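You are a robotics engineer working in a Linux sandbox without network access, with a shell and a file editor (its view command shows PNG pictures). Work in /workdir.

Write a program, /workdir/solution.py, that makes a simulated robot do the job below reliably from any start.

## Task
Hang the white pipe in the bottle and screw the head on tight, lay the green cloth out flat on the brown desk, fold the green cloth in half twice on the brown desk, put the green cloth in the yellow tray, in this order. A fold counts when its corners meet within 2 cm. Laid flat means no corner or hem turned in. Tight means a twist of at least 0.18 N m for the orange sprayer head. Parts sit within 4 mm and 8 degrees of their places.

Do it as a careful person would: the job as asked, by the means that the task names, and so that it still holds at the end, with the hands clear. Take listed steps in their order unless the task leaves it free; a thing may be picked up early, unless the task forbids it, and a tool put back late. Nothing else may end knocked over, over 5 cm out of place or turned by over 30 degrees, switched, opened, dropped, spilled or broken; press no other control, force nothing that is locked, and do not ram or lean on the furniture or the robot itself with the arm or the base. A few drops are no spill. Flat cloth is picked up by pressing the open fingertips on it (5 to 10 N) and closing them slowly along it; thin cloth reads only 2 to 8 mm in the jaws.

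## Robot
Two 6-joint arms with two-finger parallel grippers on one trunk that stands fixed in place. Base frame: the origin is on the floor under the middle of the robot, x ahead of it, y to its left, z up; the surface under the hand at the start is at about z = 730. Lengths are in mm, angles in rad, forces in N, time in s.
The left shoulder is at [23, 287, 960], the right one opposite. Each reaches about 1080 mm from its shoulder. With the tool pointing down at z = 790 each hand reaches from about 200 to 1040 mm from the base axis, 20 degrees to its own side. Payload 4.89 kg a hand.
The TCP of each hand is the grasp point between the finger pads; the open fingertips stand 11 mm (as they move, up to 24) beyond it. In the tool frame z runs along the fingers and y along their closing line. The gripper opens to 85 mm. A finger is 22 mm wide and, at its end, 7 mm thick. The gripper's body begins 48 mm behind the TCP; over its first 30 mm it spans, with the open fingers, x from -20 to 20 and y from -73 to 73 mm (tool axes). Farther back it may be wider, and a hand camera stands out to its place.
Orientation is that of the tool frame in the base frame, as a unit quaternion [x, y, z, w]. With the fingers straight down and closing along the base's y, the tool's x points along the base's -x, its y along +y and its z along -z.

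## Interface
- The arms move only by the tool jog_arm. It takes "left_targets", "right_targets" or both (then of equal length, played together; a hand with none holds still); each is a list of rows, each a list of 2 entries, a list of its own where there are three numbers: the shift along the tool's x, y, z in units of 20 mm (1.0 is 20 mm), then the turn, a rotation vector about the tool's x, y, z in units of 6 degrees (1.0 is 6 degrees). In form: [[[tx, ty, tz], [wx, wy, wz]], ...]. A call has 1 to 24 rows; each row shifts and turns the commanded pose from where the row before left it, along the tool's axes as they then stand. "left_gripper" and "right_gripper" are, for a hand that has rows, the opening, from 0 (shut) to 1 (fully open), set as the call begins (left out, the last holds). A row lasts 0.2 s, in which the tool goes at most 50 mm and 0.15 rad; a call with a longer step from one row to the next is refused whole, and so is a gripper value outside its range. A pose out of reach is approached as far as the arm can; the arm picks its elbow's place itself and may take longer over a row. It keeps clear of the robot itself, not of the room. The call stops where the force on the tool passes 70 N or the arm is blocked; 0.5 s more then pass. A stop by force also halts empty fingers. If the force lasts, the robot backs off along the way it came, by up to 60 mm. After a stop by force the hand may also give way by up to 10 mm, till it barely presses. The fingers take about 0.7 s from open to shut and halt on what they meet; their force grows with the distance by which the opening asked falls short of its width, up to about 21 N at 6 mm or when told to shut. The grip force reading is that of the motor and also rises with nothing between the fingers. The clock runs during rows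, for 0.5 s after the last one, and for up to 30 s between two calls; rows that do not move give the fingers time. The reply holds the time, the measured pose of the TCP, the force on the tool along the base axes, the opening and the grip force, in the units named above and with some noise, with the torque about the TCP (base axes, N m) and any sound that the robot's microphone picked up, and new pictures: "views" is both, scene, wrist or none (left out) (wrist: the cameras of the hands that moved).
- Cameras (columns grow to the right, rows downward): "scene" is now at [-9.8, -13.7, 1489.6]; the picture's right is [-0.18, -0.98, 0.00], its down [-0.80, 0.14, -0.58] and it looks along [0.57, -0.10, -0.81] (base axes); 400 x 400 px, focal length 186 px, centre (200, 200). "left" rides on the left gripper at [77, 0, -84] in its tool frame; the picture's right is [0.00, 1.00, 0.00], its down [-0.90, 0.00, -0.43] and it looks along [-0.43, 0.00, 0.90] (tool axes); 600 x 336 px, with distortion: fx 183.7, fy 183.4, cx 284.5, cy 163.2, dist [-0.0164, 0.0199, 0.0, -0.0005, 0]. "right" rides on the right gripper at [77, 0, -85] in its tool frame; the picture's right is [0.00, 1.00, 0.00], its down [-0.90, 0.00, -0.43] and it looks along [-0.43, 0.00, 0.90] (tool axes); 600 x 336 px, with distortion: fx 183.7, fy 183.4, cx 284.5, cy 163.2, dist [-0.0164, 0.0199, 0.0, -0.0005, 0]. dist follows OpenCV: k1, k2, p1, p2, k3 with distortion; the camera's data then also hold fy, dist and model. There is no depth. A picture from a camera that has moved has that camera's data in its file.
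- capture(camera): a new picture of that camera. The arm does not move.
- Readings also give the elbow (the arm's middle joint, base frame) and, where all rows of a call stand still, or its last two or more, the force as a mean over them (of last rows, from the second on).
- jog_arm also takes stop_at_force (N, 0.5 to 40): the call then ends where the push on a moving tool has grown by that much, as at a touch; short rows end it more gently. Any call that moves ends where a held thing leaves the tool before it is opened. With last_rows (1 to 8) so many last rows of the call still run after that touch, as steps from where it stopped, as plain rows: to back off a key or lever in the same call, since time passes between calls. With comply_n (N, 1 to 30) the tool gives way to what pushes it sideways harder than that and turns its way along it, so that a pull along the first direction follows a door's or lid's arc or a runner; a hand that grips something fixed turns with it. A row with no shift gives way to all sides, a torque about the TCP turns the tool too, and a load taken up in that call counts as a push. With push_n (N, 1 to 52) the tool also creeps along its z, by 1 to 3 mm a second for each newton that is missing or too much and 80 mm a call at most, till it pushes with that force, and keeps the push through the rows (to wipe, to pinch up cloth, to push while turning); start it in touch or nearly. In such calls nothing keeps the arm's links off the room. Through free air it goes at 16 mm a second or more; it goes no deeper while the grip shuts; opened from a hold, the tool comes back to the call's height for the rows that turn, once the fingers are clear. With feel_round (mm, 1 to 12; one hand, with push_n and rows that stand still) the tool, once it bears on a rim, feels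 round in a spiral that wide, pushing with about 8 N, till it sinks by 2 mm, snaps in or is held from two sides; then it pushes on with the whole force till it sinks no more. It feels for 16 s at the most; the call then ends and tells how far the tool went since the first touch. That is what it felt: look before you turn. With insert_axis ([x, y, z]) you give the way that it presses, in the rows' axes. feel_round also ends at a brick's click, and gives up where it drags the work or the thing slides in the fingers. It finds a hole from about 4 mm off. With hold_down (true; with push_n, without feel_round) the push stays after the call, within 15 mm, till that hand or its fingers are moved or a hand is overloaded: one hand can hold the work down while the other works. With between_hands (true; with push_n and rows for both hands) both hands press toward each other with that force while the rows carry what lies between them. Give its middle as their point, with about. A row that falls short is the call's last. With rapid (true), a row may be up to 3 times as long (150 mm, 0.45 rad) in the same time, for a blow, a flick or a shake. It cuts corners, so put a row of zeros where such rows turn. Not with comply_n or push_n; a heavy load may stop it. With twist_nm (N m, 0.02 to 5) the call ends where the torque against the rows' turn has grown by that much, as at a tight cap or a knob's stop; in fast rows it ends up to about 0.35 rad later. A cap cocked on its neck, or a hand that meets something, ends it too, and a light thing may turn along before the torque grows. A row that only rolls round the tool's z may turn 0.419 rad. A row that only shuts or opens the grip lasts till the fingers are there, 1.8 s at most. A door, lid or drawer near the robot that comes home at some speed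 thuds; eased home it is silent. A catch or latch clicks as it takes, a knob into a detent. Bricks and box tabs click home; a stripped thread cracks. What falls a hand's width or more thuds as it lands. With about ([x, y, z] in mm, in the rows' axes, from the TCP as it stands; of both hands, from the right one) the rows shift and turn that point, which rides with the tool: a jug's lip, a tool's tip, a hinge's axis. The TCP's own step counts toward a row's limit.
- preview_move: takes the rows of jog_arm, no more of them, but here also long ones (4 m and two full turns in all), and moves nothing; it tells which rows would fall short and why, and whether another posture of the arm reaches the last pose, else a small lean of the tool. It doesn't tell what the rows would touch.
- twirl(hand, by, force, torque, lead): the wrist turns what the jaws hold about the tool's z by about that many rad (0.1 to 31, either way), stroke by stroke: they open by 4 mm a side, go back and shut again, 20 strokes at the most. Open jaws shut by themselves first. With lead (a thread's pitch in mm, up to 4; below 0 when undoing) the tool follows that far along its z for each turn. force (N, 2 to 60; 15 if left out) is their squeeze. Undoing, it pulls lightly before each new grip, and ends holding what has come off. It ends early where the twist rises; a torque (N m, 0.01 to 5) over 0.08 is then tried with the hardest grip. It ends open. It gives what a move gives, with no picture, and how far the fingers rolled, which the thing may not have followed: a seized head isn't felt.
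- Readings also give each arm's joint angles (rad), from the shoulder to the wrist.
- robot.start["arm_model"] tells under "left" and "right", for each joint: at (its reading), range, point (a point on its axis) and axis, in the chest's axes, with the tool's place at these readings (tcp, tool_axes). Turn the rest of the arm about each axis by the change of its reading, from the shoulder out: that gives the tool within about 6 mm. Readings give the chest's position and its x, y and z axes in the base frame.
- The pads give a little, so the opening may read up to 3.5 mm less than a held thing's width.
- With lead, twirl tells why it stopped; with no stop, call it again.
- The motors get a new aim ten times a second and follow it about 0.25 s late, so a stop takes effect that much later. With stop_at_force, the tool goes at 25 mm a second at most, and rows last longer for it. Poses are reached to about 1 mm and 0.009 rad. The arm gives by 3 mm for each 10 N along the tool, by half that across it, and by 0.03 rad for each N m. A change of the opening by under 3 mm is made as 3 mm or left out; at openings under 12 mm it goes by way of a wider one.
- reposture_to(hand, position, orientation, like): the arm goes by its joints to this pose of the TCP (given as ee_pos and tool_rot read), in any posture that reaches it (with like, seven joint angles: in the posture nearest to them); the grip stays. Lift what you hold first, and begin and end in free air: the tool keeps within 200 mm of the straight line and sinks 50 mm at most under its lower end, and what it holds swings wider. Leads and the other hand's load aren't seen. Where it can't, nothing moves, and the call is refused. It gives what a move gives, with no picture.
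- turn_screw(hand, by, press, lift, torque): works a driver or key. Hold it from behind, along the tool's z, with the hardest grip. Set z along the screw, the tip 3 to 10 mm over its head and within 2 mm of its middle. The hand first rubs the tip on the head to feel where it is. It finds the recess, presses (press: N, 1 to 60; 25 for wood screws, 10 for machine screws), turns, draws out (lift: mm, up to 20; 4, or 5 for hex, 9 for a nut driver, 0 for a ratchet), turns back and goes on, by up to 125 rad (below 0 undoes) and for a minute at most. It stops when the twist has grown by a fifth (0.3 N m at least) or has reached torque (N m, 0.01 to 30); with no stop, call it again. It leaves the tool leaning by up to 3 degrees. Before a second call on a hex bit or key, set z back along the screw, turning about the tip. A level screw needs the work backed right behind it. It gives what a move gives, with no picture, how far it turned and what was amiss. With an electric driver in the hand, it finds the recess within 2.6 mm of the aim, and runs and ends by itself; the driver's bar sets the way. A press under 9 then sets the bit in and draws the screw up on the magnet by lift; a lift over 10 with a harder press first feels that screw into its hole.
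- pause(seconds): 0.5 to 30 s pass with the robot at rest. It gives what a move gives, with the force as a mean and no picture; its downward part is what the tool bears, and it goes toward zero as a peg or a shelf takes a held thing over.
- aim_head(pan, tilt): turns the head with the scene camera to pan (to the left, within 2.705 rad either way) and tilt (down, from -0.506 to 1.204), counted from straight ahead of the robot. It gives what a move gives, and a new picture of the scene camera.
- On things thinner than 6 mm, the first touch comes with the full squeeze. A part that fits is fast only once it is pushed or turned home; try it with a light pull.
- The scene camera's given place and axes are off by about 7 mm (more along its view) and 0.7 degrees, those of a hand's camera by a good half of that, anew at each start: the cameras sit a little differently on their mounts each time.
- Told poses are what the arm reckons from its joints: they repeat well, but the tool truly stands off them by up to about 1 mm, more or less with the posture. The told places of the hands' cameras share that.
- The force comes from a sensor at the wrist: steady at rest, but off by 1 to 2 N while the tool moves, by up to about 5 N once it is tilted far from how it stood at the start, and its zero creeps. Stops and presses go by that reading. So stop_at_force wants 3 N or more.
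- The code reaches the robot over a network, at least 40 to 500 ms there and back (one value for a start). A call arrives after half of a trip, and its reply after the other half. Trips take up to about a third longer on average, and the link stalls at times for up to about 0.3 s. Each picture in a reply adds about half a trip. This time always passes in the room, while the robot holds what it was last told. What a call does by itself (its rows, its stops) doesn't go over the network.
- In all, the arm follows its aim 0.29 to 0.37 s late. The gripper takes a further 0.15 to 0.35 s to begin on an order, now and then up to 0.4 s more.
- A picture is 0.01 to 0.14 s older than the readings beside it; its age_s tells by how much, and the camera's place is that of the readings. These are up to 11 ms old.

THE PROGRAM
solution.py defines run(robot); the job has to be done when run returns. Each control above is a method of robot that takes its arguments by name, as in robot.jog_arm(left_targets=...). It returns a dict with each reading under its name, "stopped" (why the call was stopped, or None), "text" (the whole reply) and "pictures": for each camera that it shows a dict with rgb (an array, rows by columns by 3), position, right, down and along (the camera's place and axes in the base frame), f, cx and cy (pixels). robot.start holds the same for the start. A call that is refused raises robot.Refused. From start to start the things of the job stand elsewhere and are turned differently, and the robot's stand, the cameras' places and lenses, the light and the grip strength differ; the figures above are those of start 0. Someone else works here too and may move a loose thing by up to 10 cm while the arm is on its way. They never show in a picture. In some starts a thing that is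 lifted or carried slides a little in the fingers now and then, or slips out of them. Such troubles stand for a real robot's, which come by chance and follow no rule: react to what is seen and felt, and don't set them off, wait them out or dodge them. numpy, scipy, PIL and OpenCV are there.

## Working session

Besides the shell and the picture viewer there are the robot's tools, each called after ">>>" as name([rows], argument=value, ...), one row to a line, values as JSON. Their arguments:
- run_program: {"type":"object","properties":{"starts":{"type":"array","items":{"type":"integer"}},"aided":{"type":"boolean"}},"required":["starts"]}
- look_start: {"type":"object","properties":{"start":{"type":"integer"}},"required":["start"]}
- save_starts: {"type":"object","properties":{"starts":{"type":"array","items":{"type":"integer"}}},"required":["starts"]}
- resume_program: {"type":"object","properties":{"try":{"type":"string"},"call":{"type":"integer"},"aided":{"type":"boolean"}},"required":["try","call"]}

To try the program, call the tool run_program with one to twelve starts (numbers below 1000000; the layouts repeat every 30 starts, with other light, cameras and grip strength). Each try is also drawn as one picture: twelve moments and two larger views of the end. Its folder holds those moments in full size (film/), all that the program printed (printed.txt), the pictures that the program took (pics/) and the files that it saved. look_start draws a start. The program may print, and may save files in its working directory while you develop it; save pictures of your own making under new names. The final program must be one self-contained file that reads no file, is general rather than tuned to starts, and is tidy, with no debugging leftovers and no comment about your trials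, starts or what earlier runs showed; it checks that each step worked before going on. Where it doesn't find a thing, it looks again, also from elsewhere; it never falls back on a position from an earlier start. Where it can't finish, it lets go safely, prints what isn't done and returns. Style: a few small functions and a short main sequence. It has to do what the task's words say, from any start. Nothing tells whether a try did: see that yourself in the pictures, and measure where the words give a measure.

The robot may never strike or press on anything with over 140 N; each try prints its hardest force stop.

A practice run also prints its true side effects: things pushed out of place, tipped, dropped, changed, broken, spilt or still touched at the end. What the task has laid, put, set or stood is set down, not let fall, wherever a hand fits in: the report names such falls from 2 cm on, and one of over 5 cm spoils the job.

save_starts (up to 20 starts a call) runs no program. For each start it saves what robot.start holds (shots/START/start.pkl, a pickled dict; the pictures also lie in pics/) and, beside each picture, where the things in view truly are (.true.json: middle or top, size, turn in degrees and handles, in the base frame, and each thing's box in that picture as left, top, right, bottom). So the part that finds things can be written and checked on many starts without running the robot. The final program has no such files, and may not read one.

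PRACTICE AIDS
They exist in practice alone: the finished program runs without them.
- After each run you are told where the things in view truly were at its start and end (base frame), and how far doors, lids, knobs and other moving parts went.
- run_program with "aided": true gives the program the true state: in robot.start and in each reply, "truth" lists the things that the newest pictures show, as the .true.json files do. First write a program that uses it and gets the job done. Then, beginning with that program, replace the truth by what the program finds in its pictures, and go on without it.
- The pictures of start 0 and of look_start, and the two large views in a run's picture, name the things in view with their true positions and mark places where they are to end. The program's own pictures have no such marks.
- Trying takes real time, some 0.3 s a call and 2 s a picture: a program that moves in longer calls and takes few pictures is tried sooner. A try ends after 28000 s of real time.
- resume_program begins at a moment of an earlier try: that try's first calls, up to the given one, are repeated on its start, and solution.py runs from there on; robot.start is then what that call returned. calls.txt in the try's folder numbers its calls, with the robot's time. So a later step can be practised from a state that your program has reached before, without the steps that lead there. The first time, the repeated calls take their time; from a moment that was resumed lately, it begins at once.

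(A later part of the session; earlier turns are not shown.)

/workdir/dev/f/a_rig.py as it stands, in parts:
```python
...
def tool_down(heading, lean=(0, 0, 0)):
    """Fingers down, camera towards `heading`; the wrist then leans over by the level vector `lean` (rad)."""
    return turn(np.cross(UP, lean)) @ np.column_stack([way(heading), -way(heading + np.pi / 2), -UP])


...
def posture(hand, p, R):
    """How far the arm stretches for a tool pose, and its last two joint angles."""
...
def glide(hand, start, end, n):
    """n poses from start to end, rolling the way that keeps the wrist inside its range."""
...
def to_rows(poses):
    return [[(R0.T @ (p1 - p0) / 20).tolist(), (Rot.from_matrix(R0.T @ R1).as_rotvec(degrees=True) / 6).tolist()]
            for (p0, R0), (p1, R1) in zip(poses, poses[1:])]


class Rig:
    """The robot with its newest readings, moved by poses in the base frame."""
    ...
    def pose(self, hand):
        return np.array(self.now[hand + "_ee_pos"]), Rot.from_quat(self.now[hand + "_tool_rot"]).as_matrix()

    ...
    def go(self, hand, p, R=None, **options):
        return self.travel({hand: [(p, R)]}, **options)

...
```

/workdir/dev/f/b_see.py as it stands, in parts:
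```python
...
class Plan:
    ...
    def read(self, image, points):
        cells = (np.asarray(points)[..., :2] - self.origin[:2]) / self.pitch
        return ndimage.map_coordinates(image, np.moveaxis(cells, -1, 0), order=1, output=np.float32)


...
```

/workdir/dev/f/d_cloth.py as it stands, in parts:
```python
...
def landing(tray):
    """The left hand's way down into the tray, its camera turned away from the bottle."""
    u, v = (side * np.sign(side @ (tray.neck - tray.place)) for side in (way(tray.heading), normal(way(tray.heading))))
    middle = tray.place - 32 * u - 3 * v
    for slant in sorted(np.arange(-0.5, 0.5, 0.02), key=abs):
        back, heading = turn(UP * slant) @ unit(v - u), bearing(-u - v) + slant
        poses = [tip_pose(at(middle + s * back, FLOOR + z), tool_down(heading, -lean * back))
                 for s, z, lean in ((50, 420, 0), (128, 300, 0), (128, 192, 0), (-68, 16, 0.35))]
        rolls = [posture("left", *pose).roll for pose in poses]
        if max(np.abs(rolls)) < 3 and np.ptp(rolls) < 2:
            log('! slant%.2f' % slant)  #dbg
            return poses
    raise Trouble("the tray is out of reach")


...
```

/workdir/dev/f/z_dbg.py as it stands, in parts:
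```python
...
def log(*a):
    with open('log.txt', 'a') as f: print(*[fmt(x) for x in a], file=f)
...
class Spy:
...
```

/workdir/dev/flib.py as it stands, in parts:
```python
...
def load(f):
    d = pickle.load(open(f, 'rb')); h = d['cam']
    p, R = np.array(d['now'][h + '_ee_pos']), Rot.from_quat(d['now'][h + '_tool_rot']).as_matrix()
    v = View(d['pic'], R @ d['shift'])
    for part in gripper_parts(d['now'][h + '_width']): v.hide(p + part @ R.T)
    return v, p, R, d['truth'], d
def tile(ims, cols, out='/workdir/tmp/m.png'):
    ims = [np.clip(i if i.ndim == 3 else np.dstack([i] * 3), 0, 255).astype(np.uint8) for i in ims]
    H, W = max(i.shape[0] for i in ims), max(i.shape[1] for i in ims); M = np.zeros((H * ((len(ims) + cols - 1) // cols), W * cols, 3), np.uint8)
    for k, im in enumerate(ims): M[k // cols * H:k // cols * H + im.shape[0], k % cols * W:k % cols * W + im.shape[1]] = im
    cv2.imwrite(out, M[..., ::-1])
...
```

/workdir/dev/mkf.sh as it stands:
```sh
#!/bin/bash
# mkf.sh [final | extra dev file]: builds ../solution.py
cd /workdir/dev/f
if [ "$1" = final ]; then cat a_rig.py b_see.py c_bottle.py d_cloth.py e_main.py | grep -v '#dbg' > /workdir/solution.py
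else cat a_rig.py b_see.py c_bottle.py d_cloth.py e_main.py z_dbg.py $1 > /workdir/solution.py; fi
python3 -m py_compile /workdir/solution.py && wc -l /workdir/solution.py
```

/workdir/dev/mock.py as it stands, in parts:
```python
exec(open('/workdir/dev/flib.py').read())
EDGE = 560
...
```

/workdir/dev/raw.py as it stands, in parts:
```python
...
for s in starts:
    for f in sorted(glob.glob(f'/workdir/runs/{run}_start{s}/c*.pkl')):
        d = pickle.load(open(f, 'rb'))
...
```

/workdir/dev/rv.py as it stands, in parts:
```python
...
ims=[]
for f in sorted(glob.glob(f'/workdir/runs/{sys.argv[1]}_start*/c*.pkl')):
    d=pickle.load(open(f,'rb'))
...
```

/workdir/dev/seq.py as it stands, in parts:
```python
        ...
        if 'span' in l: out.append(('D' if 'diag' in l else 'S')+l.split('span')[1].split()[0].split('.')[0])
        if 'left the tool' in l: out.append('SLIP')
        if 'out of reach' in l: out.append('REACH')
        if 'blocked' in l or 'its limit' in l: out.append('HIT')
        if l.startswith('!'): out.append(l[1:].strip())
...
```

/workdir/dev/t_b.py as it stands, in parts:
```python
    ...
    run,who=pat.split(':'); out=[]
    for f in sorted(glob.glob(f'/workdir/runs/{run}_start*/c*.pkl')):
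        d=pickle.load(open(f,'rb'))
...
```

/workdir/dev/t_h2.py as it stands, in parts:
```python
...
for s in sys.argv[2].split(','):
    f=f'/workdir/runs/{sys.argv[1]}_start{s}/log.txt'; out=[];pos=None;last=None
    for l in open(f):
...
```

```bash
cd /workdir/dev/f; cat > x_reach.py <<'E'
def run(robot):
    robot = Spy(robot); rig = Rig(robot); robot.rig = rig
    def show(h, p, R):
        rows = to_rows([rig.pose(h)] + glide(h, rig.pose(h), (np.array(p, float), R), 20))
        print(h, p, int(posture(h, np.array(p, float), R).stretch), robot.preview_move(**{h + '_targets': rows})['text'][:260].replace('\n', ' '))
    rig.go('left', [520, 380, 860], tool_down(np.pi))
    for y in (260, 420, 480):
        for x in (380, 350, 320, 290): show('left', [x, y, 760], tool_down(np.pi))
    rig.go('left', [520, 600, 960], tool_down(np.pi))
    rig.go('right', [520, 0, 1100], tool_down(np.pi)); rig.go('right', [520, 200, 900], tool_down(-np.pi / 2))
    for x in (570, 600, 630, 660): show('right', [x, 330, 760], tool_down(-np.pi / 2))
E
../mkf.sh x_reach.py
```

```text
1420 /workdir/solution.py
```

>>> run_program(starts=[0], aided=true)

```text
start 0: the program ran to its end; ended at 14 s after 20 calls; force stops 0; side effects: none; picture: runs/048_start0/film.png
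truly, at the start (base frame, mm): small bottle middle [513.0, -252.0, 809.0], turned 88.0 degrees; suction pipe middle [563.0, -395.0, 741.0], turned 88.0 degrees; orange sprayer head middle [613.0, -270.0, 764.0], turned 88.0 degrees; green cloth middle [594.0, 196.0, 753.0], its own corners [[619.0, 189.0, 734.0], [629.0, 97.0, 747.0], [576.0, 127.0, 737.0], [641.0, 296.0, 732.0]], 19% lying open; brown desk top [613.0, -95.0, 730.0], turned -90.0 degrees; round tray top [566.0, -333.0, 734.0], turned 88.0 degrees; yellow tray middle [566.0, -333.0, 756.0], turned 88.0 degrees
truly, at the end (base frame, mm): small bottle middle [513.0, -252.0, 809.0], turned 88.0 degrees; suction pipe middle [563.0, -395.0, 741.0], turned 88.0 degrees; orange sprayer head middle [613.0, -270.0, 764.0], turned 88.0 degrees; green cloth middle [594.0, 196.0, 753.0], its own corners [[619.0, 189.0, 734.0], [629.0, 97.0, 747.0], [576.0, 127.0, 737.0], [641.0, 296.0, 732.0]], 19% lying open; brown desk top [613.0, -95.0, 730.0], turned -90.0 degrees; round tray top [566.0, -333.0, 734.0], turned 88.0 degrees
left [380, 260, 760] 235 every row is in reach
left [350, 260, 760] 207 every row is in reach
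left [320, 260, 760] 179 every row is in reach
left [290, 260, 760] 152 every row is in reach
left [380, 420, 760] 195 every row is in reach
left [350, 420, 760] 162 every row is in reach
left [320, 420, 760] 129 left hand would fall short: row 19, 20 (row 19: the arm would meet the robot's body; short by 4.0 mm and 0.0 rad; no clear posture reaches the last pose from here; it does with the tool turned by [-0.192, 0.192, 0.0] rad about the base axes)
left [290, 420, 760] 96 left hand would fall short: row 17, 18, 19, 20 (row 17: the arm would meet the robot's body; short by 7.0 mm and 0.0 rad; another posture of the arm reaches the last pose)
left [380, 480, 760] 201 every row is in reach
left [350, 480, 760] 169 every row is in reach
left [320, 480, 760] 137 left hand would fall short: row 20 (row 20: the arm would meet the robot's body; short by 11.0 mm and 0.0 rad; no clear posture reaches the last pose from here; it does with the tool turned by [-0.262, 0.0, 0.0] rad about the base axes)
left [290, 480, 760] 105 left hand would fall short: row 17, 18, 19, 20 (row 17: the arm would meet the robot's body; short by 4.0 mm and 0.0 rad; another posture of the arm reaches the last pose)
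right [570, 330, 760] 798 every row is in reach
right [600, 330, 760] 815 every row is in reach
right [630, 330, 760] 833 right hand would fall short: row 19, 20 (row 19: joint 3 at its end (1 is at the shoulder); short by 9.0 mm and 0.0 rad; no clear posture reaches the last pose from here; it does with the tool turned by [0.524, 0.0, 0.0] rad about the base axes)
right [660, 330, 760] 852 right hand would fall short: row 17, 18, 19, 20 (row 17: joint 3 at its end (1 is at the shoulder); short by 9.0 mm and 0.0 rad; no clear posture reaches the last pose from here; it does with the tool turned by [0.367, -0.367, 0.0] rad about the base axes)
```

```bash
cd /workdir/dev; ./mkf.sh
```

```text
1409 /workdir/solution.py
```

>>> run_program(starts=[210,211,212,213,214,215,216,217,218,219,220,221], aided=true)

```text
start 210: the program ran to its end; ended at 860 s after 400 calls; force stops 0; side effects: none; picture: runs/049_start210/film.png
truly, at the start (base frame, mm): small bottle middle [513.0, -252.0, 809.0], turned 88.0 degrees; suction pipe middle [563.0, -395.0, 741.0], turned 88.0 degrees; orange sprayer head middle [613.0, -270.0, 764.0], turned 88.0 degrees; green cloth middle [594.0, 196.0, 753.0], its own corners [[619.0, 189.0, 734.0], [629.0, 97.0, 747.0], [576.0, 127.0, 737.0], [641.0, 296.0, 732.0]], 19% lying open; brown desk top [613.0, -95.0, 730.0], turned -90.0 degrees; round tray top [566.0, -333.0, 734.0], turned 88.0 degrees; yellow tray middle [566.0, -333.0, 756.0], turned 88.0 degrees
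truly, at the end (base frame, mm): small bottle middle [516.0, -248.0, 809.0], turned 88.0 degrees; orange sprayer head middle [531.0, -253.0, 902.0], turned 162.0 degrees; green cloth middle [576.0, 383.0, 729.0], its own corners [[510.0, 227.0, 740.0], [513.0, 228.0, 731.0], [516.0, 516.0, 698.0], [515.0, 526.0, 702.0]], 48% lying open; brown desk top [613.0, -95.0, 730.0], turned -90.0 degrees; round tray top [568.0, -331.0, 734.0], turned 87.0 degrees; yellow tray middle [568.0, -331.0, 756.0], turned 87.0 degrees
Not done from folding the cloth and putting it in the tray on: the first fold came out uneven

start 211: the program ran to its end; ended at 226 s after 102 calls; force stops 0; side effects: none; picture: runs/049_start211/film.png
truly, at the start (base frame, mm): small bottle middle [596.0, -223.0, 809.0], turned 64.0 degrees; suction pipe middle [582.0, -373.0, 741.0], turned 64.0 degrees; orange sprayer head middle [679.0, -281.0, 764.0], turned 64.0 degrees; green cloth middle [634.0, 144.0, 752.0], its own corners [[660.0, 129.0, 731.0], [658.0, 44.0, 746.0], [577.0, 119.0, 761.0], [695.0, 241.0, 732.0]], 22% lying open; brown desk top [713.0, -145.0, 730.0], turned -90.0 degrees; round tray top [610.0, -319.0, 734.0], turned 64.0 degrees; yellow tray middle [610.0, -319.0, 756.0], turned 64.0 degrees
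truly, at the end (base frame, mm): small bottle middle [593.0, -223.0, 809.0], turned 65.0 degrees; suction pipe middle [579.0, -378.0, 741.0], turned 66.0 degrees; orange sprayer head middle [676.0, -280.0, 764.0], turned 65.0 degrees; green cloth middle [634.0, 144.0, 752.0], its own corners [[660.0, 129.0, 731.0], [658.0, 44.0, 746.0], [577.0, 119.0, 761.0], [695.0, 241.0, 732.0]], 22% lying open; brown desk top [713.0, -145.0, 730.0], turned -90.0 degrees; round tray top [608.0, -320.0, 734.0], turned 65.0 degrees; yellow tray middle [608.0, -320.0, 756.0], turned 65.0 degrees
Not done from hanging the pipe on: could not get at the pipe

start 212: the program ran to its end; ended at 892 s after 420 calls; force stops 2, the hardest at 70 N; side effects: none; picture: runs/049_start212/film.png
truly, at the start (base frame, mm): small bottle middle [401.0, -266.0, 809.0], turned 163.0 degrees; suction pipe middle [552.0, -256.0, 741.0], turned 163.0 degrees; orange sprayer head middle [446.0, -175.0, 764.0], turned 163.0 degrees; green cloth middle [540.0, 185.0, 749.0], its own corners [[590.0, 203.0, 732.0], [637.0, 119.0, 758.0], [498.0, 191.0, 731.0], [552.0, 293.0, 738.0]], 27% lying open; brown desk top [613.0, -45.0, 730.0], turned -90.0 degrees; round tray top [494.0, -237.0, 734.0], turned 163.0 degrees; yellow tray middle [494.0, -237.0, 756.0], turned 163.0 degrees
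truly, at the end (base frame, mm): small bottle middle [404.0, -268.0, 809.0], turned 157.0 degrees; orange sprayer head middle [392.0, -259.0, 902.0], turned -37.0 degrees; green cloth middle [556.0, 437.0, 729.0], its own corners [[488.0, 281.0, 731.0], [495.0, 290.0, 750.0], [495.0, 578.0, 695.0], [501.0, 556.0, 694.0]], 49% lying open; brown desk top [613.0, -45.0, 730.0], turned -90.0 degrees; round tray top [496.0, -237.0, 734.0], turned 164.0 degrees; yellow tray middle [496.0, -237.0, 756.0], turned 164.0 degrees
Not done from folding the cloth and putting it in the tray on: the first fold came out uneven

start 213: the program ran to its end; ended at 1728 s after 759 calls; force stops 0; side effects: none; picture: runs/049_start213/film.png
truly, at the start (base frame, mm): small bottle middle [558.0, -317.0, 809.0], turned 136.0 degrees; suction pipe middle [698.0, -376.0, 741.0], turned 136.0 degrees; orange sprayer head middle [638.0, -255.0, 764.0], turned 136.0 degrees; green cloth middle [583.0, 212.0, 752.0], its own corners [[627.0, 195.0, 731.0], [616.0, 111.0, 741.0], [529.0, 259.0, 733.0], [650.0, 283.0, 731.0]], 23% lying open; brown desk top [663.0, -95.0, 730.0], turned -90.0 degrees; round tray top [654.0, -333.0, 734.0], turned 136.0 degrees; yellow tray middle [654.0, -333.0, 756.0], turned 136.0 degrees
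truly, at the end (base frame, mm): small bottle middle [559.0, -320.0, 809.0], turned 133.0 degrees; orange sprayer head middle [545.0, -313.0, 902.0], turned -26.0 degrees; green cloth middle [577.0, 310.0, 737.0], its own corners [[518.0, 258.0, 738.0], [625.0, 408.0, 736.0], [508.0, 235.0, 731.0], [510.0, 232.0, 731.0]], 28% lying open; brown desk top [663.0, -95.0, 730.0], turned -90.0 degrees; round tray top [654.0, -333.0, 734.0], turned 136.0 degrees
Not done from folding the cloth and putting it in the tray on: the second fold came out uneven

start 214: the program ran to its end; ended at 276 s after 148 calls; force stops 0; side effects: none; picture: runs/049_start214/film.png
truly, at the start (base frame, mm): small bottle middle [617.0, -131.0, 809.0], turned 142.0 degrees; suction pipe middle [762.0, -175.0, 741.0], turned 142.0 degrees; orange sprayer head middle [690.0, -62.0, 764.0], turned 142.0 degrees; green cloth middle [713.0, 280.0, 752.0], its own corners [[749.0, 276.0, 732.0], [725.0, 177.0, 756.0], [671.0, 238.0, 731.0], [751.0, 386.0, 732.0]], 20% lying open; brown desk top [713.0, 5.0, 730.0], turned -90.0 degrees; round tray top [714.0, -137.0, 734.0], turned 142.0 degrees; yellow tray middle [714.0, -137.0, 756.0], turned 142.0 degrees
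truly, at the end (base frame, mm): small bottle middle [618.0, -132.0, 809.0], turned 143.0 degrees; suction pipe middle [763.0, -173.0, 741.0], turned 144.0 degrees; orange sprayer head middle [690.0, -61.0, 764.0], turned 143.0 degrees; green cloth middle [713.0, 280.0, 752.0], its own corners [[749.0, 276.0, 732.0], [725.0, 177.0, 756.0], [671.0, 238.0, 731.0], [751.0, 386.0, 732.0]], 20% lying open; brown desk top [713.0, 5.0, 730.0], turned -90.0 degrees; round tray top [715.0, -135.0, 734.0], turned 143.0 degrees
Not done from hanging the pipe on: could not get at the pipe

start 215: the program ran to its end; ended at 1687 s after 666 calls; force stops 2, the hardest at 84 N; side effects: none; picture: runs/049_start215/film.png
truly, at the start (base frame, mm): small bottle middle [686.0, -351.0, 809.0], turned -155.0 degrees; suction pipe middle [792.0, -243.0, 741.0], turned -155.0 degrees; orange sprayer head middle [658.0, -254.0, 764.0], turned -155.0 degrees; green cloth middle [691.0, 148.0, 754.0], its own corners [[717.0, 156.0, 735.0], [756.0, 76.0, 739.0], [649.0, 138.0, 787.0], [696.0, 270.0, 731.0]], 23% lying open; brown desk top [713.0, -145.0, 730.0], turned -90.0 degrees; round tray top [736.0, -268.0, 734.0], turned -155.0 degrees; yellow tray middle [736.0, -268.0, 756.0], turned -155.0 degrees
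truly, at the end (base frame, mm): small bottle middle [685.0, -352.0, 809.0], turned -154.0 degrees; orange sprayer head middle [672.0, -343.0, 902.0], turned -36.0 degrees; green cloth middle [577.0, 332.0, 731.0], its own corners [[521.0, 472.0, 696.0], [517.0, 482.0, 723.0], [508.0, 174.0, 742.0], [510.0, 181.0, 732.0]], 50% lying open; brown desk top [713.0, -145.0, 730.0], turned -90.0 degrees; round tray top [733.0, -268.0, 734.0], turned -155.0 degrees
Not done from folding the cloth and putting it in the tray on: the strip's end did not come between the jaws

start 216: the program ran to its end; ended at 1383 s after 595 calls; force stops 0; side effects: none; picture: runs/049_start216/film.png
truly, at the start (base frame, mm): small bottle middle [437.0, -352.0, 809.0], turned -162.0 degrees; suction pipe middle [555.0, -257.0, 741.0], turned -162.0 degrees; orange sprayer head middle [421.0, -253.0, 764.0], turned -162.0 degrees; green cloth middle [584.0, 294.0, 752.0], its own corners [[612.0, 296.0, 731.0], [642.0, 221.0, 745.0], [592.0, 204.0, 731.0], [602.0, 397.0, 731.0]], 20% lying open; brown desk top [613.0, -45.0, 730.0], turned -90.0 degrees; round tray top [496.0, -275.0, 734.0], turned -162.0 degrees; yellow tray middle [496.0, -275.0, 756.0], turned -162.0 degrees
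truly, at the end (base frame, mm): small bottle middle [439.0, -355.0, 809.0], turned -162.0 degrees; orange sprayer head middle [427.0, -345.0, 902.0], turned -39.0 degrees; green cloth middle [558.0, 431.0, 732.0], its own corners [[503.0, 571.0, 703.0], [493.0, 576.0, 708.0], [483.0, 277.0, 738.0], [559.0, 297.0, 736.0]], 49% lying open; brown desk top [613.0, -45.0, 730.0], turned -90.0 degrees; round tray top [496.0, -275.0, 734.0], turned -161.0 degrees; yellow tray middle [496.0, -275.0, 756.0], turned -161.0 degrees
Not done from folding the cloth and putting it in the tray on: the first fold came out uneven

start 217: the program ran to its end; ended at 897 s after 423 calls; force stops 1, the hardest at 70 N; side effects: none; picture: runs/049_start217/film.png
truly, at the start (base frame, mm): small bottle middle [754.0, -464.0, 809.0], turned -93.0 degrees; suction pipe middle [706.0, -320.0, 741.0], turned -93.0 degrees; orange sprayer head middle [654.0, -444.0, 764.0], turned -93.0 degrees; green cloth middle [571.0, 212.0, 749.0], its own corners [[601.0, 203.0, 731.0], [627.0, 126.0, 739.0], [527.0, 196.0, 766.0], [609.0, 335.0, 732.0]], 23% lying open; brown desk top [663.0, -45.0, 730.0], turned -90.0 degrees; round tray top [702.0, -382.0, 734.0], turned -93.0 degrees; yellow tray middle [702.0, -382.0, 756.0], turned -93.0 degrees
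truly, at the end (base frame, mm): small bottle middle [753.0, -462.0, 809.0], turned -91.0 degrees; orange sprayer head middle [765.0, -472.0, 902.0], turned 141.0 degrees; green cloth middle [555.0, 436.0, 729.0], its own corners [[490.0, 280.0, 733.0], [489.0, 280.0, 731.0], [496.0, 570.0, 695.0], [495.0, 578.0, 700.0]], 49% lying open; brown desk top [663.0, -45.0, 730.0], turned -90.0 degrees; round tray top [699.0, -379.0, 734.0], turned -92.0 degrees
Not done from folding the cloth and putting it in the tray on: the strip's end did not come between the jaws

start 218: the program ran to its end; ended at 832 s after 394 calls; force stops 0; side effects: none; picture: runs/049_start218/film.png
truly, at the start (base frame, mm): small bottle middle [666.0, -435.0, 809.0], turned -93.0 degrees; suction pipe middle [619.0, -291.0, 741.0], turned -93.0 degrees; orange sprayer head middle [567.0, -415.0, 764.0], turned -93.0 degrees; green cloth middle [707.0, 222.0, 753.0], its own corners [[738.0, 221.0, 731.0], [760.0, 142.0, 742.0], [658.0, 181.0, 755.0], [739.0, 330.0, 732.0]], 21% lying open; brown desk top [713.0, -45.0, 730.0], turned -90.0 degrees; round tray top [615.0, -352.0, 734.0], turned -93.0 degrees; yellow tray middle [615.0, -352.0, 756.0], turned -93.0 degrees
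truly, at the end (base frame, mm): small bottle middle [668.0, -431.0, 809.0], turned -92.0 degrees; suction pipe middle [667.0, -432.0, 823.0], turned -42.0 degrees; orange sprayer head middle [681.0, -441.0, 902.0], turned 144.0 degrees; green cloth middle [555.0, 432.0, 729.0], its own corners [[488.0, 275.0, 732.0], [491.0, 276.0, 731.0], [495.0, 564.0, 698.0], [494.0, 575.0, 704.0]], 49% lying open; brown desk top [713.0, -45.0, 730.0], turned -90.0 degrees; round tray top [616.0, -350.0, 734.0], turned -91.0 degrees
Not done from folding the cloth and putting it in the tray on: the first fold came out uneven

start 219: the program ran to its end; ended at 1335 s after 588 calls; force stops 0; side effects: none; picture: runs/049_start219/film.png
truly, at the start (base frame, mm): small bottle middle [610.0, -424.0, 809.0], turned 165.0 degrees; suction pipe middle [761.0, -408.0, 741.0], turned 165.0 degrees; orange sprayer head middle [650.0, -331.0, 764.0], turned 165.0 degrees; green cloth middle [602.0, 219.0, 749.0], its own corners [[633.0, 225.0, 731.0], [660.0, 147.0, 740.0], [547.0, 193.0, 748.0], [613.0, 328.0, 731.0]], 22% lying open; brown desk top [613.0, -45.0, 730.0], turned -90.0 degrees; round tray top [701.0, -391.0, 734.0], turned 165.0 degrees; yellow tray middle [701.0, -391.0, 756.0], turned 165.0 degrees
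truly, at the end (base frame, mm): small bottle middle [606.0, -423.0, 809.0], turned 162.0 degrees; suction pipe middle [606.0, -423.0, 823.0], turned -66.0 degrees; orange sprayer head middle [594.0, -414.0, 902.0], turned -34.0 degrees; green cloth middle [555.0, 432.0, 731.0], its own corners [[503.0, 561.0, 697.0], [493.0, 578.0, 712.0], [488.0, 274.0, 732.0], [491.0, 281.0, 731.0]], 51% lying open; brown desk top [613.0, -45.0, 730.0], turned -90.0 degrees; round tray top [698.0, -390.0, 734.0], turned 164.0 degrees
Not done from folding the cloth and putting it in the tray on: the first fold came out uneven

start 220: the program ran to its end; ended at 2631 s after 1027 calls; force stops 0; side effects: none; picture: runs/049_start220/film.png
truly, at the start (base frame, mm): small bottle middle [440.0, -398.0, 809.0], turned 150.0 degrees; suction pipe middle [590.0, -422.0, 741.0], turned 150.0 degrees; orange sprayer head middle [504.0, -319.0, 764.0], turned 150.0 degrees; green cloth middle [635.0, 299.0, 753.0], its own corners [[689.0, 287.0, 731.0], [678.0, 206.0, 761.0], [588.0, 329.0, 731.0], [693.0, 385.0, 735.0]], 25% lying open; brown desk top [663.0, 5.0, 730.0], turned -90.0 degrees; round tray top [537.0, -391.0, 734.0], turned 150.0 degrees; yellow tray middle [537.0, -391.0, 756.0], turned 150.0 degrees
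truly, at the end (base frame, mm): small bottle middle [440.0, -391.0, 809.0], turned 150.0 degrees; suction pipe middle [439.0, -391.0, 823.0], turned -63.0 degrees; orange sprayer head middle [427.0, -383.0, 902.0], turned -30.0 degrees; green cloth middle [488.0, 480.0, 732.0], its own corners [[432.0, 620.0, 699.0], [434.0, 626.0, 728.0], [423.0, 321.0, 741.0], [426.0, 328.0, 731.0]], 52% lying open; brown desk top [663.0, 5.0, 730.0], turned -90.0 degrees; round tray top [537.0, -387.0, 734.0], turned 149.0 degrees
Not done from folding the cloth and putting it in the tray on: the first fold came out uneven

start 221: the program ran to its end; ended at 1148 s after 490 calls; force stops 1, the hardest at 70 N; side effects: none; picture: runs/049_start221/film.png
truly, at the start (base frame, mm): small bottle middle [690.0, -290.0, 809.0], turned -34.0 degrees; suction pipe middle [543.0, -256.0, 741.0], turned -34.0 degrees; orange sprayer head middle [622.0, -364.0, 764.0], turned -34.0 degrees; green cloth middle [595.0, 271.0, 751.0], its own corners [[631.0, 279.0, 733.0], [664.0, 188.0, 757.0], [586.0, 191.0, 731.0], [611.0, 375.0, 732.0]], 21% lying open; brown desk top [663.0, 5.0, 730.0], turned -90.0 degrees; round tray top [593.0, -291.0, 734.0], turned -34.0 degrees; yellow tray middle [593.0, -291.0, 756.0], turned -34.0 degrees
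truly, at the end (base frame, mm): small bottle middle [689.0, -290.0, 809.0], turned -33.0 degrees; orange sprayer head middle [703.0, -296.0, 902.0], turned 156.0 degrees; green cloth middle [476.0, 486.0, 733.0], its own corners [[417.0, 624.0, 695.0], [481.0, 628.0, 725.0], [409.0, 334.0, 734.0], [403.0, 343.0, 731.0]], 48% lying open; brown desk top [663.0, 5.0, 730.0], turned -90.0 degrees; round tray top [592.0, -290.0, 734.0], turned -33.0 degrees; yellow tray middle [592.0, -290.0, 756.0], turned -33.0 degrees
Not done from folding the cloth and putting it in the tray on: the first fold came out uneven
```

```bash
cd /workdir/dev; cat > s.py <<'E'
#!/usr/bin/env python3
"""s.py run [b|c|a] [starts]: the '!' lines per start (b: bottle part, c: cloth part, f: from the flat cloth on)"""
import sys,glob,re
mode = sys.argv[2] if len(sys.argv) > 2 else 'a'
for r in sorted(glob.glob(f'/workdir/runs/{sys.argv[1]}_start*'), key=lambda r: int(r.split('start')[1])):
    if len(sys.argv) > 3 and r.split('start')[1] not in sys.argv[3].split(','): continue
    out=[]; n=''
    for l in open(r+'/log.txt'):
        if l.startswith('#'): n=l.split()[0]
        if 'left the tool' in l: out.append('SLIP'+n)
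        if 'out of reach' in l or 'short' in l: out.append('REACH'+n)
        if 'blocked' in l or 'its limit' in l: out.append('HIT'+n)
        if 'would meet' in l: out.append('MEET'+n)
        if 'thud' in l: out.append('THUD'+n)
        if l.startswith('!'):
            t=l[1:].strip()
            out.append(t+n if t.split()[0] in ('|','AGAIN','TROUBLE','missed','/') else t)
    s=' '.join(out).replace('.00','')
    if mode=='b': s=re.split(r' /[# ]',s)[0]
    if mode=='c': s=re.split(r' /[# ]',s)[-1] if re.search(r' /[# ]',s) else ''
    if mode=='f': s=' '.join(re.findall(r'\|.*?(?:AGAIN.*?#\d+|$)',s))
    print(r.split('start')[1]+':',s)
E
python3 s.py 049 b; python3 s.py 049 f
```

```text
210: t93/0 b74/1 b98/1 rim 13.90 [-6.0, 58.0] t92/1 b97/2 b95/1 p94/2 p96/5 b98/2 b100/1 b99/2 pd28/1.6 pd28/-0.2 seat 24.48 True b100/2 b83/1 h95/1 h67/2 b99/2 touch 50.80 T 0.29 T 0.24 T 0.44 top 46.70 t39/13 t69/4 t280
211: t92/1 b86/1 rim 13.90 [-85.0, 45.0] t91/1 b100/2 b100/2 p61/2 p55/1 p39/180 p100/3 p42/29 p100/4 p36/29 p85/1 p52/5 p67/2 p56/1 p32/100 p100/3 p44/28 p100/4 p40/29 p85/1 p47/26 TROUBLE could not get at the pipe#83 t92/2 rim 13.90 [87.0, -43.0] t92/1 END max200 t71 t226
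212: t96/2 b67/47 b90/2 rim 14.10 [65.0, -37.0] t93/1 b94/2 b100/2 p100/1 p90/5 b99/1 pd26/0.2 seat 13.28 True b100/2 b100/2 h68/1 h100/2 b100/3 touch 56.30 felt 50.30 False T 0.09 T 0.21 T 0.25 T 0.24 T 0.40 top 46.60 t95/2 t261
213: t87/2 b92/1 rim 14.40 [-93.0, 60.0] t87/3 b100/2 b100/1 p100/1 p97/4 b99/1 pd24/-2.1 pd26/1.6 pd25/-1.1 seat 13.57 True b100/2 b100/1 h86/1 h100/2 b100/1 touch 50.50 T 0.22 T 0.24 T 0.33 top 47.30 t85/2 t251
214: t90/2 b88/1 rim 14 [-156.0, -136.0] t86/3 b100/2 b93/1 p100/3 p100/7 missed 22.40#34 p81/4 p100/8 p47/91 p100/1 p100/8 missed 22.40#56 p100/5 p100/8 p98/1 p100/8 missed 22.40#75 p100/3 p100/8 missed 22.40#87 p83/4 p100/8 p43/88 p100/1 p100/8 missed 22.40#109 p100/6 p100/7 p99/2 p100/7 missed 22.40#128 TROUBLE could not get at the pipe#129 t84/3 rim 14 [153.0, 136.0] t90/2 END max211 t79 t275
215: t90/1 b87/1 rim 13.90 [-176.0, -6.0] t89/1 b94/4 b98/1 p100/0 p99/3 b95/1 pd26/-2.1 pd25/-0.7 seat 13.77 True b100/3 b98/2 h30/21 h76/1 h100/1 b100/3 touch 62.70 felt 53.80 True T 0.16 T 0.31 top 46.20 t-21/25 t-14/33 t85/2 t303
216: t95/2 b84/2 rim 13.90 [64.0, 2.0] t96/3 b99/1 b97/1 p100/1 p99/4 b99/0 pd29/0.2 seat 15.68 True b100/1 b93/2 h70/1 h100/1 b100/1 touch 51.10 T 0.26 T 0.17 T 0.22 T 0.47 top 46.90 t14/19 t15/20 t93/2 t260
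217: t91/1 b91/2 rim 14.10 [-216.0, 107.0] t90/1 b98/1 b95/1 p78/3 p100/12 p100/2 p99/1 missed 30.80#42 p37/96 p100/3 p98/1 missed 31.20#56 p100/0 p99/1 b98/2 pd29/2.1 pd30/-3.4 pd30/0.7 seat 15.94 True b100/1 b88/2 h99/1 h100/1 b98/3 touch 51.20 T 0.25 T 0.29 T 0.45 top 46.40 t91/0 t321
218: t96/1 b63/1 b57/131 b98/1 rim 13.90 [-129.0, 77.0] t95/1 b100/2 b100/1 p64/4 p100/0 p98/2 b99/2 pd28/-6.2 pd28/3.0 pd24/-1.1 seat 15.68 True b100/2 b100/1 h100/1 h100/1 b99/1 touch 59.40 felt 53 True T 0.21 T 0.26 T 0.32 top 46.60 t88/2 t278
219: t97/1 b94/2 rim 13.90 [-140.0, 117.0] t99/1 b97/4 b99/2 p100/1 p95/3 b100/1 pd27/0.2 seat 17.18 True b100/3 b96/2 h69/2 h100/2 b100/4 touch 52.60 T 0.26 T 0.14 T 0.45 top 47.20 t98/1 t246
220: t92/3 b91/1 rim 14 [23.0, 113.0] t94/2 b99/1 b100/1 p100/3 p98/5 b100/1 pd28/1.6 pd28/-0.7 seat 13.09 True b100/2 b100/1 h70/2 h100/2 b100/1 touch 50.60 T 0.17 T 0.29 T 0.27 T 0.38 top 46.40 t93/2 t281
221: t93/3 b93/0 rim 13.90 [-108.0, 19.0] t88/3 b99/1 b100/2 p55/89 p100/3 p95/4 b99/2 pd29/1.6 pd29/0.2 seat 14.59 True b100/2 b100/2 h100/2 h100/2 b99/2 touch 51 T 0.34 top 47.40 t90/5 t268
210: |#219 p2.8,2.8 S282 F1 7/12 [138x291 g16] over11 AGAIN the first fold came out uneven#233 |#295 p2.8,2.8 S282 F1 9/10 [140x285 g11] over7 AGAIN the first fold came out uneven#309 |#364 p2.8,2.8 S282 F1 9/10 [138x290 g15] over9 AGAIN the first fold came out uneven#378
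211: 
212: |#248 p2.9,2.9 S282 F1 25/31 [138x297 g17] over13 AGAIN the first fold came out uneven#263 |#318 p2.9,2.9 S282 F1 21/22 [137x289 g15] over9 AGAIN the first fold came out uneven#332 |#387 p2.4,2.4 S282 F1 22/22 [139x284 g13] over9 AGAIN the first fold came out uneven#401
213: |#425 p2.9,2.9 S282 F1 10/23 [138x306 g17] over19 err -2,-9 0,-6 w12.0 AGAIN the strip's end did not come between the jaws#444 |#500 p2.9,2.9 S282 F1 9/20 [140x294 g18] over13 AGAIN the first fold came out uneven#514 |#711 p2.9,3.2 S282 F1 8/18 [136x302 g19] over19 err 3,-2 5,-5 w2.4 F2 max210 25/-21/8 -125/83/7 48/-31/1 51/-29/1 t42 P max210 25/-21/8 -125/83/6 48/-31/1 51/-29/1 t41 [136x178 g20] 49:6/139 49:196/96 K5/1 AGAIN the second fold came out uneven#740
214: 
215: |#217 p2.4,2.9 S282 F1 7/16 [138x293 g11] over13 AGAIN the first fold came out uneven#231 |#286 p2.4,2.4 S282 F1 11/13 [138x294 g11] over13 AGAIN the first fold came out uneven#300 |#615 p2.4,2.4 S282 F1 13/30 [138x308 g16] over23 err 3,-3 -4,-6 w4.8 AGAIN the strip's end did not come between the jaws#634
216: |#273 p2.5,2.5 S271 F1 8/21 [140x296 g13] over13 AGAIN the first fold came out uneven#289 |#351 p2.8,2.8 S282 F1 12/15 [138x289 g15] over11 AGAIN the first fold came out uneven#365 |#550 p2.8,2.5 S282 F1 12/78 [142x308 g25] over23 AGAIN the first fold came out uneven#564
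217: |#238 p2.3,2.7 S282 F1 4/12 [138x291 g17] over13 AGAIN the first fold came out uneven#252 |#314 p2.3,2.3 S282 F1 1/12 [138x295 g20] over15 AGAIN the first fold came out uneven#328 |#383 p2.7,2.3 S282 F1 1/18 [139x300 g18] over19 err 6,-3 0,-1 w6.1 AGAIN the strip's end did not come between the jaws#402
218: |#223 p2.9,2.4 S282 F1 5/11 [140x288 g13] over9 AGAIN the first fold came out uneven#237 |#292 p2.4,2.4 S282 F1 6/9 [139x286 g13] over7 AGAIN the first fold came out uneven#306 |#361 p2.9,2.9 S282 F1 3/12 [138x290 g15] over11 AGAIN the first fold came out uneven#375
219: |#243 p2.4,2.4 S282 F1 7/16 [138x294 g20] over17 AGAIN the first fold came out uneven#257 |#312 p2.4,2.4 S282 F1 7/11 [139x287 g15] over13 AGAIN the first fold came out uneven#326 |#554 p2.4,2.9 S282 F1 7/24 [140x295 g13] over15 AGAIN the first fold came out uneven#569
220: |#478 p2.4,2.4 REACH#488 MEET#488 S266 F1 7/25 [137x295 g21] over17 AGAIN the first fold came out uneven#494 |#682 p2.4,2.4 REACH#691 MEET#691 S282 F1 3/8 [140x295 g15] over9 AGAIN the first fold came out uneven#697 |#994 p2.4,2.4 REACH#1002 MEET#1002 S282 F1 12/29 [139x298 g19] over17 AGAIN the first fold came out uneven#1008
221: |#210 p2.9,2.9 REACH#219 MEET#219 S282 F1 6/15 [140x286 g14] over9 AGAIN the first fold came out uneven#225 |#315 p2.3,2.9 REACH#323 MEET#323 S282 F1 18/124 [146x299 g27] over23 AGAIN the first fold came out uneven#329 |#457 p2.3,2.9 REACH#465 MEET#465 S282 F1 11/70 [136x309 g36] over37 AGAIN the first fold came out uneven#471
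```

```bash
cd /workdir/dev; cat > v.py <<'E'
#!/usr/bin/env python3
"""v.py run cols who starts|- [x0 x1 y0 y1 scale] (env N = at most so many per start): raw crops of captures whose caller starts so"""
exec(open('/workdir/dev/flib.py').read())
run, cols, key = sys.argv[1], int(sys.argv[2]), sys.argv[3]; ims = []
starts = sys.argv[4].split(',') if sys.argv[4] != '-' else sorted((r.split('start')[1] for r in glob.glob(f'/workdir/runs/{run}_start*')), key=int)
x0, x1, y0, y1, sc = [float(a) for a in sys.argv[5:10]] if len(sys.argv) > 5 else (116, 452, 0, 336, 1)
for s in starts:
    row = []
    for f in sorted(glob.glob(f'/workdir/runs/{run}_start{s}/c*.pkl'), key=lambda f: int(f.split('/c')[-1][:-4])):
        d = pickle.load(open(f, 'rb')); n = f.split('/c')[-1][:-4]
        if key != '-' and not d['who'].startswith(tuple(key.split(','))) and str(int(n)) not in key.split(','): continue
        im = np.asarray(d['pic']['rgb']).astype(np.float32); im = np.clip(im * 115 / max(np.median(im), 30), 0, 255).astype(np.uint8)
        im = cv2.resize(im[int(y0):int(y1), int(x0):int(x1)], None, fx=sc, fy=sc, interpolation=cv2.INTER_CUBIC)
        cv2.putText(im, s + '/' + n, (2, 12), 0, .4, (255, 255, 255)); row.append(im)
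    N = int(os.environ.get('N', 99)); ims += row[:N] if N > 0 else row[N:]
tile(ims, cols)
E
N=1 python3 v.py 049 4 'survey<fold_lengthwise' - 130 420 50 230 1.2; grep -A14 '^#219 ' ../runs/049_start210/log.txt | cut -c1-200;  grep -E '^#2(2[5-9]|3[0-3]) |cloth' ../runs/049_start210/log.txt | grep -A12 '^#225' | cut -c1-220; grep -m1 'would meet' ../runs/049_start221/log.txt | cut -c1-500
```

```text
#219 capture right inspect_corners<smooth_corners<lay_flat
! fits 81 81 83 82 in -3 -8 8 3 sides 283 274 305 308 true 273 264 309 304 409 405 z 1 10 7 5
! |
#220 t464 touch_down<pinch<fold_lengthwise {'left_gripper': 0.61, 'right_gripper': 0.61} l [527.1, 307.2, 777.3] F[0, 1, 0] Tz0.00 w52.1 g0 r [528.0, 32.4, 776.8] F[0, 0, 0] Tz0.00 w52.4 g0
#221 t467 touch_down<pinch<fold_lengthwise {'stop_at_force': 4} l [527.5, 307.1, 752.1] F[0, 1, 2] Tz0.01 w52.1 g1 stopped in row 9 (left hand): the force on the tool changed by as much as was asked; 
#222 t469 touch_down<pinch<fold_lengthwise {'stop_at_force': 4} r [527.9, 32.9, 752.1] F[0, 0, 2] Tz0.01 w52.4 g0 stopped in row 9 (right hand): the force on the tool changed by as much as was asked; 
#223 t476 pinch<fold_lengthwise<put_away_cloth {'push_n': 7, 'left_gripper': 0.0, 'right_gripper': 0.0} l [527.8, 307.2, 755.5] F[-2, 0, 8] Tz-0.01 w2.8 g12 r [528.1, 32.3, 755.6] F[1, -1, 7] Tz0.01 w
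      = cloth [[416, 13, 737], [642, 11, 735], [647, 324, 739], [413, 326, 731]] 0.85 top 748
#224 t477 pinch<fold_lengthwise<put_away_cloth {'left_gripper': 0.0, 'right_gripper': 0.0} l [527.5, 307.3, 760.3] F[0, 1, 0] Tz-0.01 w2.8 g12 r [527.4, 32.0, 758.7] F[0, 0, 0] Tz-0.01 w2.8 g3
      = cloth [[414, 14, 737], [641, 11, 735], [647, 323, 740], [411, 325, 731]] 0.86 top 752
! p2.8,2.8
#225 t481 hold_up<fling<fold_lengthwise  l [455.3, 511.6, 907.9] F[0, 1, 0] Tz0.00 w2.8 g12 r [456.3, 253.1, 908.4] F[0, 0, -1] Tz-0.02 w2.8 g3
      = cloth [[449, 227, 770], [474, 231, 770], [477, 527, 767], [462, 532, 768]] 0.12 top 901
#226 t483 hold_up<fling<fold_lengthwise {'stop_at_force': 3} l [455.1, 522.9, 908.0] F[0, 1, 0] Tz0.00 w2.8 g12 r [454.9, 241.2, 907.5] F[0, 0, 0] Tz0.00 w2.8 g4
      = cloth [[442, 227, 767], [466, 227, 767], [472, 534, 764], [459, 537, 766]] 0.09 top 900
#225 t481 hold_up<fling<fold_lengthwise  l [455.3, 511.6, 907.9] F[0, 1, 0] Tz0.00 w2.8 g12 r [456.3, 253.1, 908.4] F[0, 0, -1] Tz-0.02 w2.8 g3
      = cloth [[449, 227, 770], [474, 231, 770], [477, 527, 767], [462, 532, 768]] 0.12 top 901
#226 t483 hold_up<fling<fold_lengthwise {'stop_at_force': 3} l [455.1, 522.9, 908.0] F[0, 1, 0] Tz0.00 w2.8 g12 r [454.9, 241.2, 907.5] F[0, 0, 0] Tz0.00 w2.8 g4
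      = cloth [[442, 227, 767], [466, 227, 767], [472, 534, 764], [459, 537, 766]] 0.09 top 900
#227 t485 fling<fold_lengthwise<put_away_cloth {'rapid': 1} l [600.1, 522.2, 790.2] F[0, 1, 0] Tz0.01 w2.8 g12 r [599.8, 240.9, 789.6] F[0, 0, 0] Tz0.00 w2.8 g3
      = cloth [[493, 226, 738], [493, 228, 731], [505, 532, 708], [498, 532, 713]] 0.42 top 782
#228 t486 fling<fold_lengthwise<put_away_cloth  l [630.8, 523.0, 759.6] F[0, 1, 0] Tz0.00 w2.8 g12 r [629.8, 241.3, 759.1] F[-1, 0, 0] Tz-0.01 w2.8 g3
      = cloth [[512, 227, 738], [512, 229, 731], [522, 528, 703], [515, 532, 711]] 0.46 top 752
#229 t488 let_go<fold_lengthwise<put_away_cloth {'left_gripper': 0.41, 'right_gripper': 0.41} l [630.6, 522.9, 759.6] F[0, 1, 0] Tz0.01 w34.7 g0 r [629.8, 241.2, 759.0] F[0, 0, 0] Tz0.00 w34.7 g0
      = cloth [[512, 227, 738], [512, 229, 731], [519, 514, 700], [514, 525, 706]] 0.49 top 741
#230 t490 let_go<fold_lengthwise<put_away_cloth  l [630.5, 522.7, 849.2] F[0, 0, 0] Tz0.00 w34.7 g0 r [630.0, 241.3, 848.9] F[0, 0, -1] Tz-0.05 w34.7 g0
      = cloth [[512, 227, 738], [512, 229, 731], [518, 515, 700], [514, 525, 706]] 0.49 top 741
#231 t493 park<fold_lengthwise<put_away_cloth  r [400.0, -139.3, 1100.6] F[0, 0, -1] Tz0.00 w34.7 g0
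#219 t494 fling<fold_lengthwise<put_away_cloth {'rapid': 1} l [317.8, 623.5, 907.9] F[0, 0, 0] Tz-0.05 w2.9 g8 r [326.3, 342.2, 909.2] F[-1, -1, -1] Tz-0.03 w2.9 g3 left hand out of reach, approached as far as the arm can: row 1 (row 1: the arm would meet the other arm; short by 58.0 mm and 0.0 rad) right hand out of reach, approached as far as the arm can: row 1 (row 1: the arm would meet the other arm; short by 67.0 mm and 0.0 rad)
```

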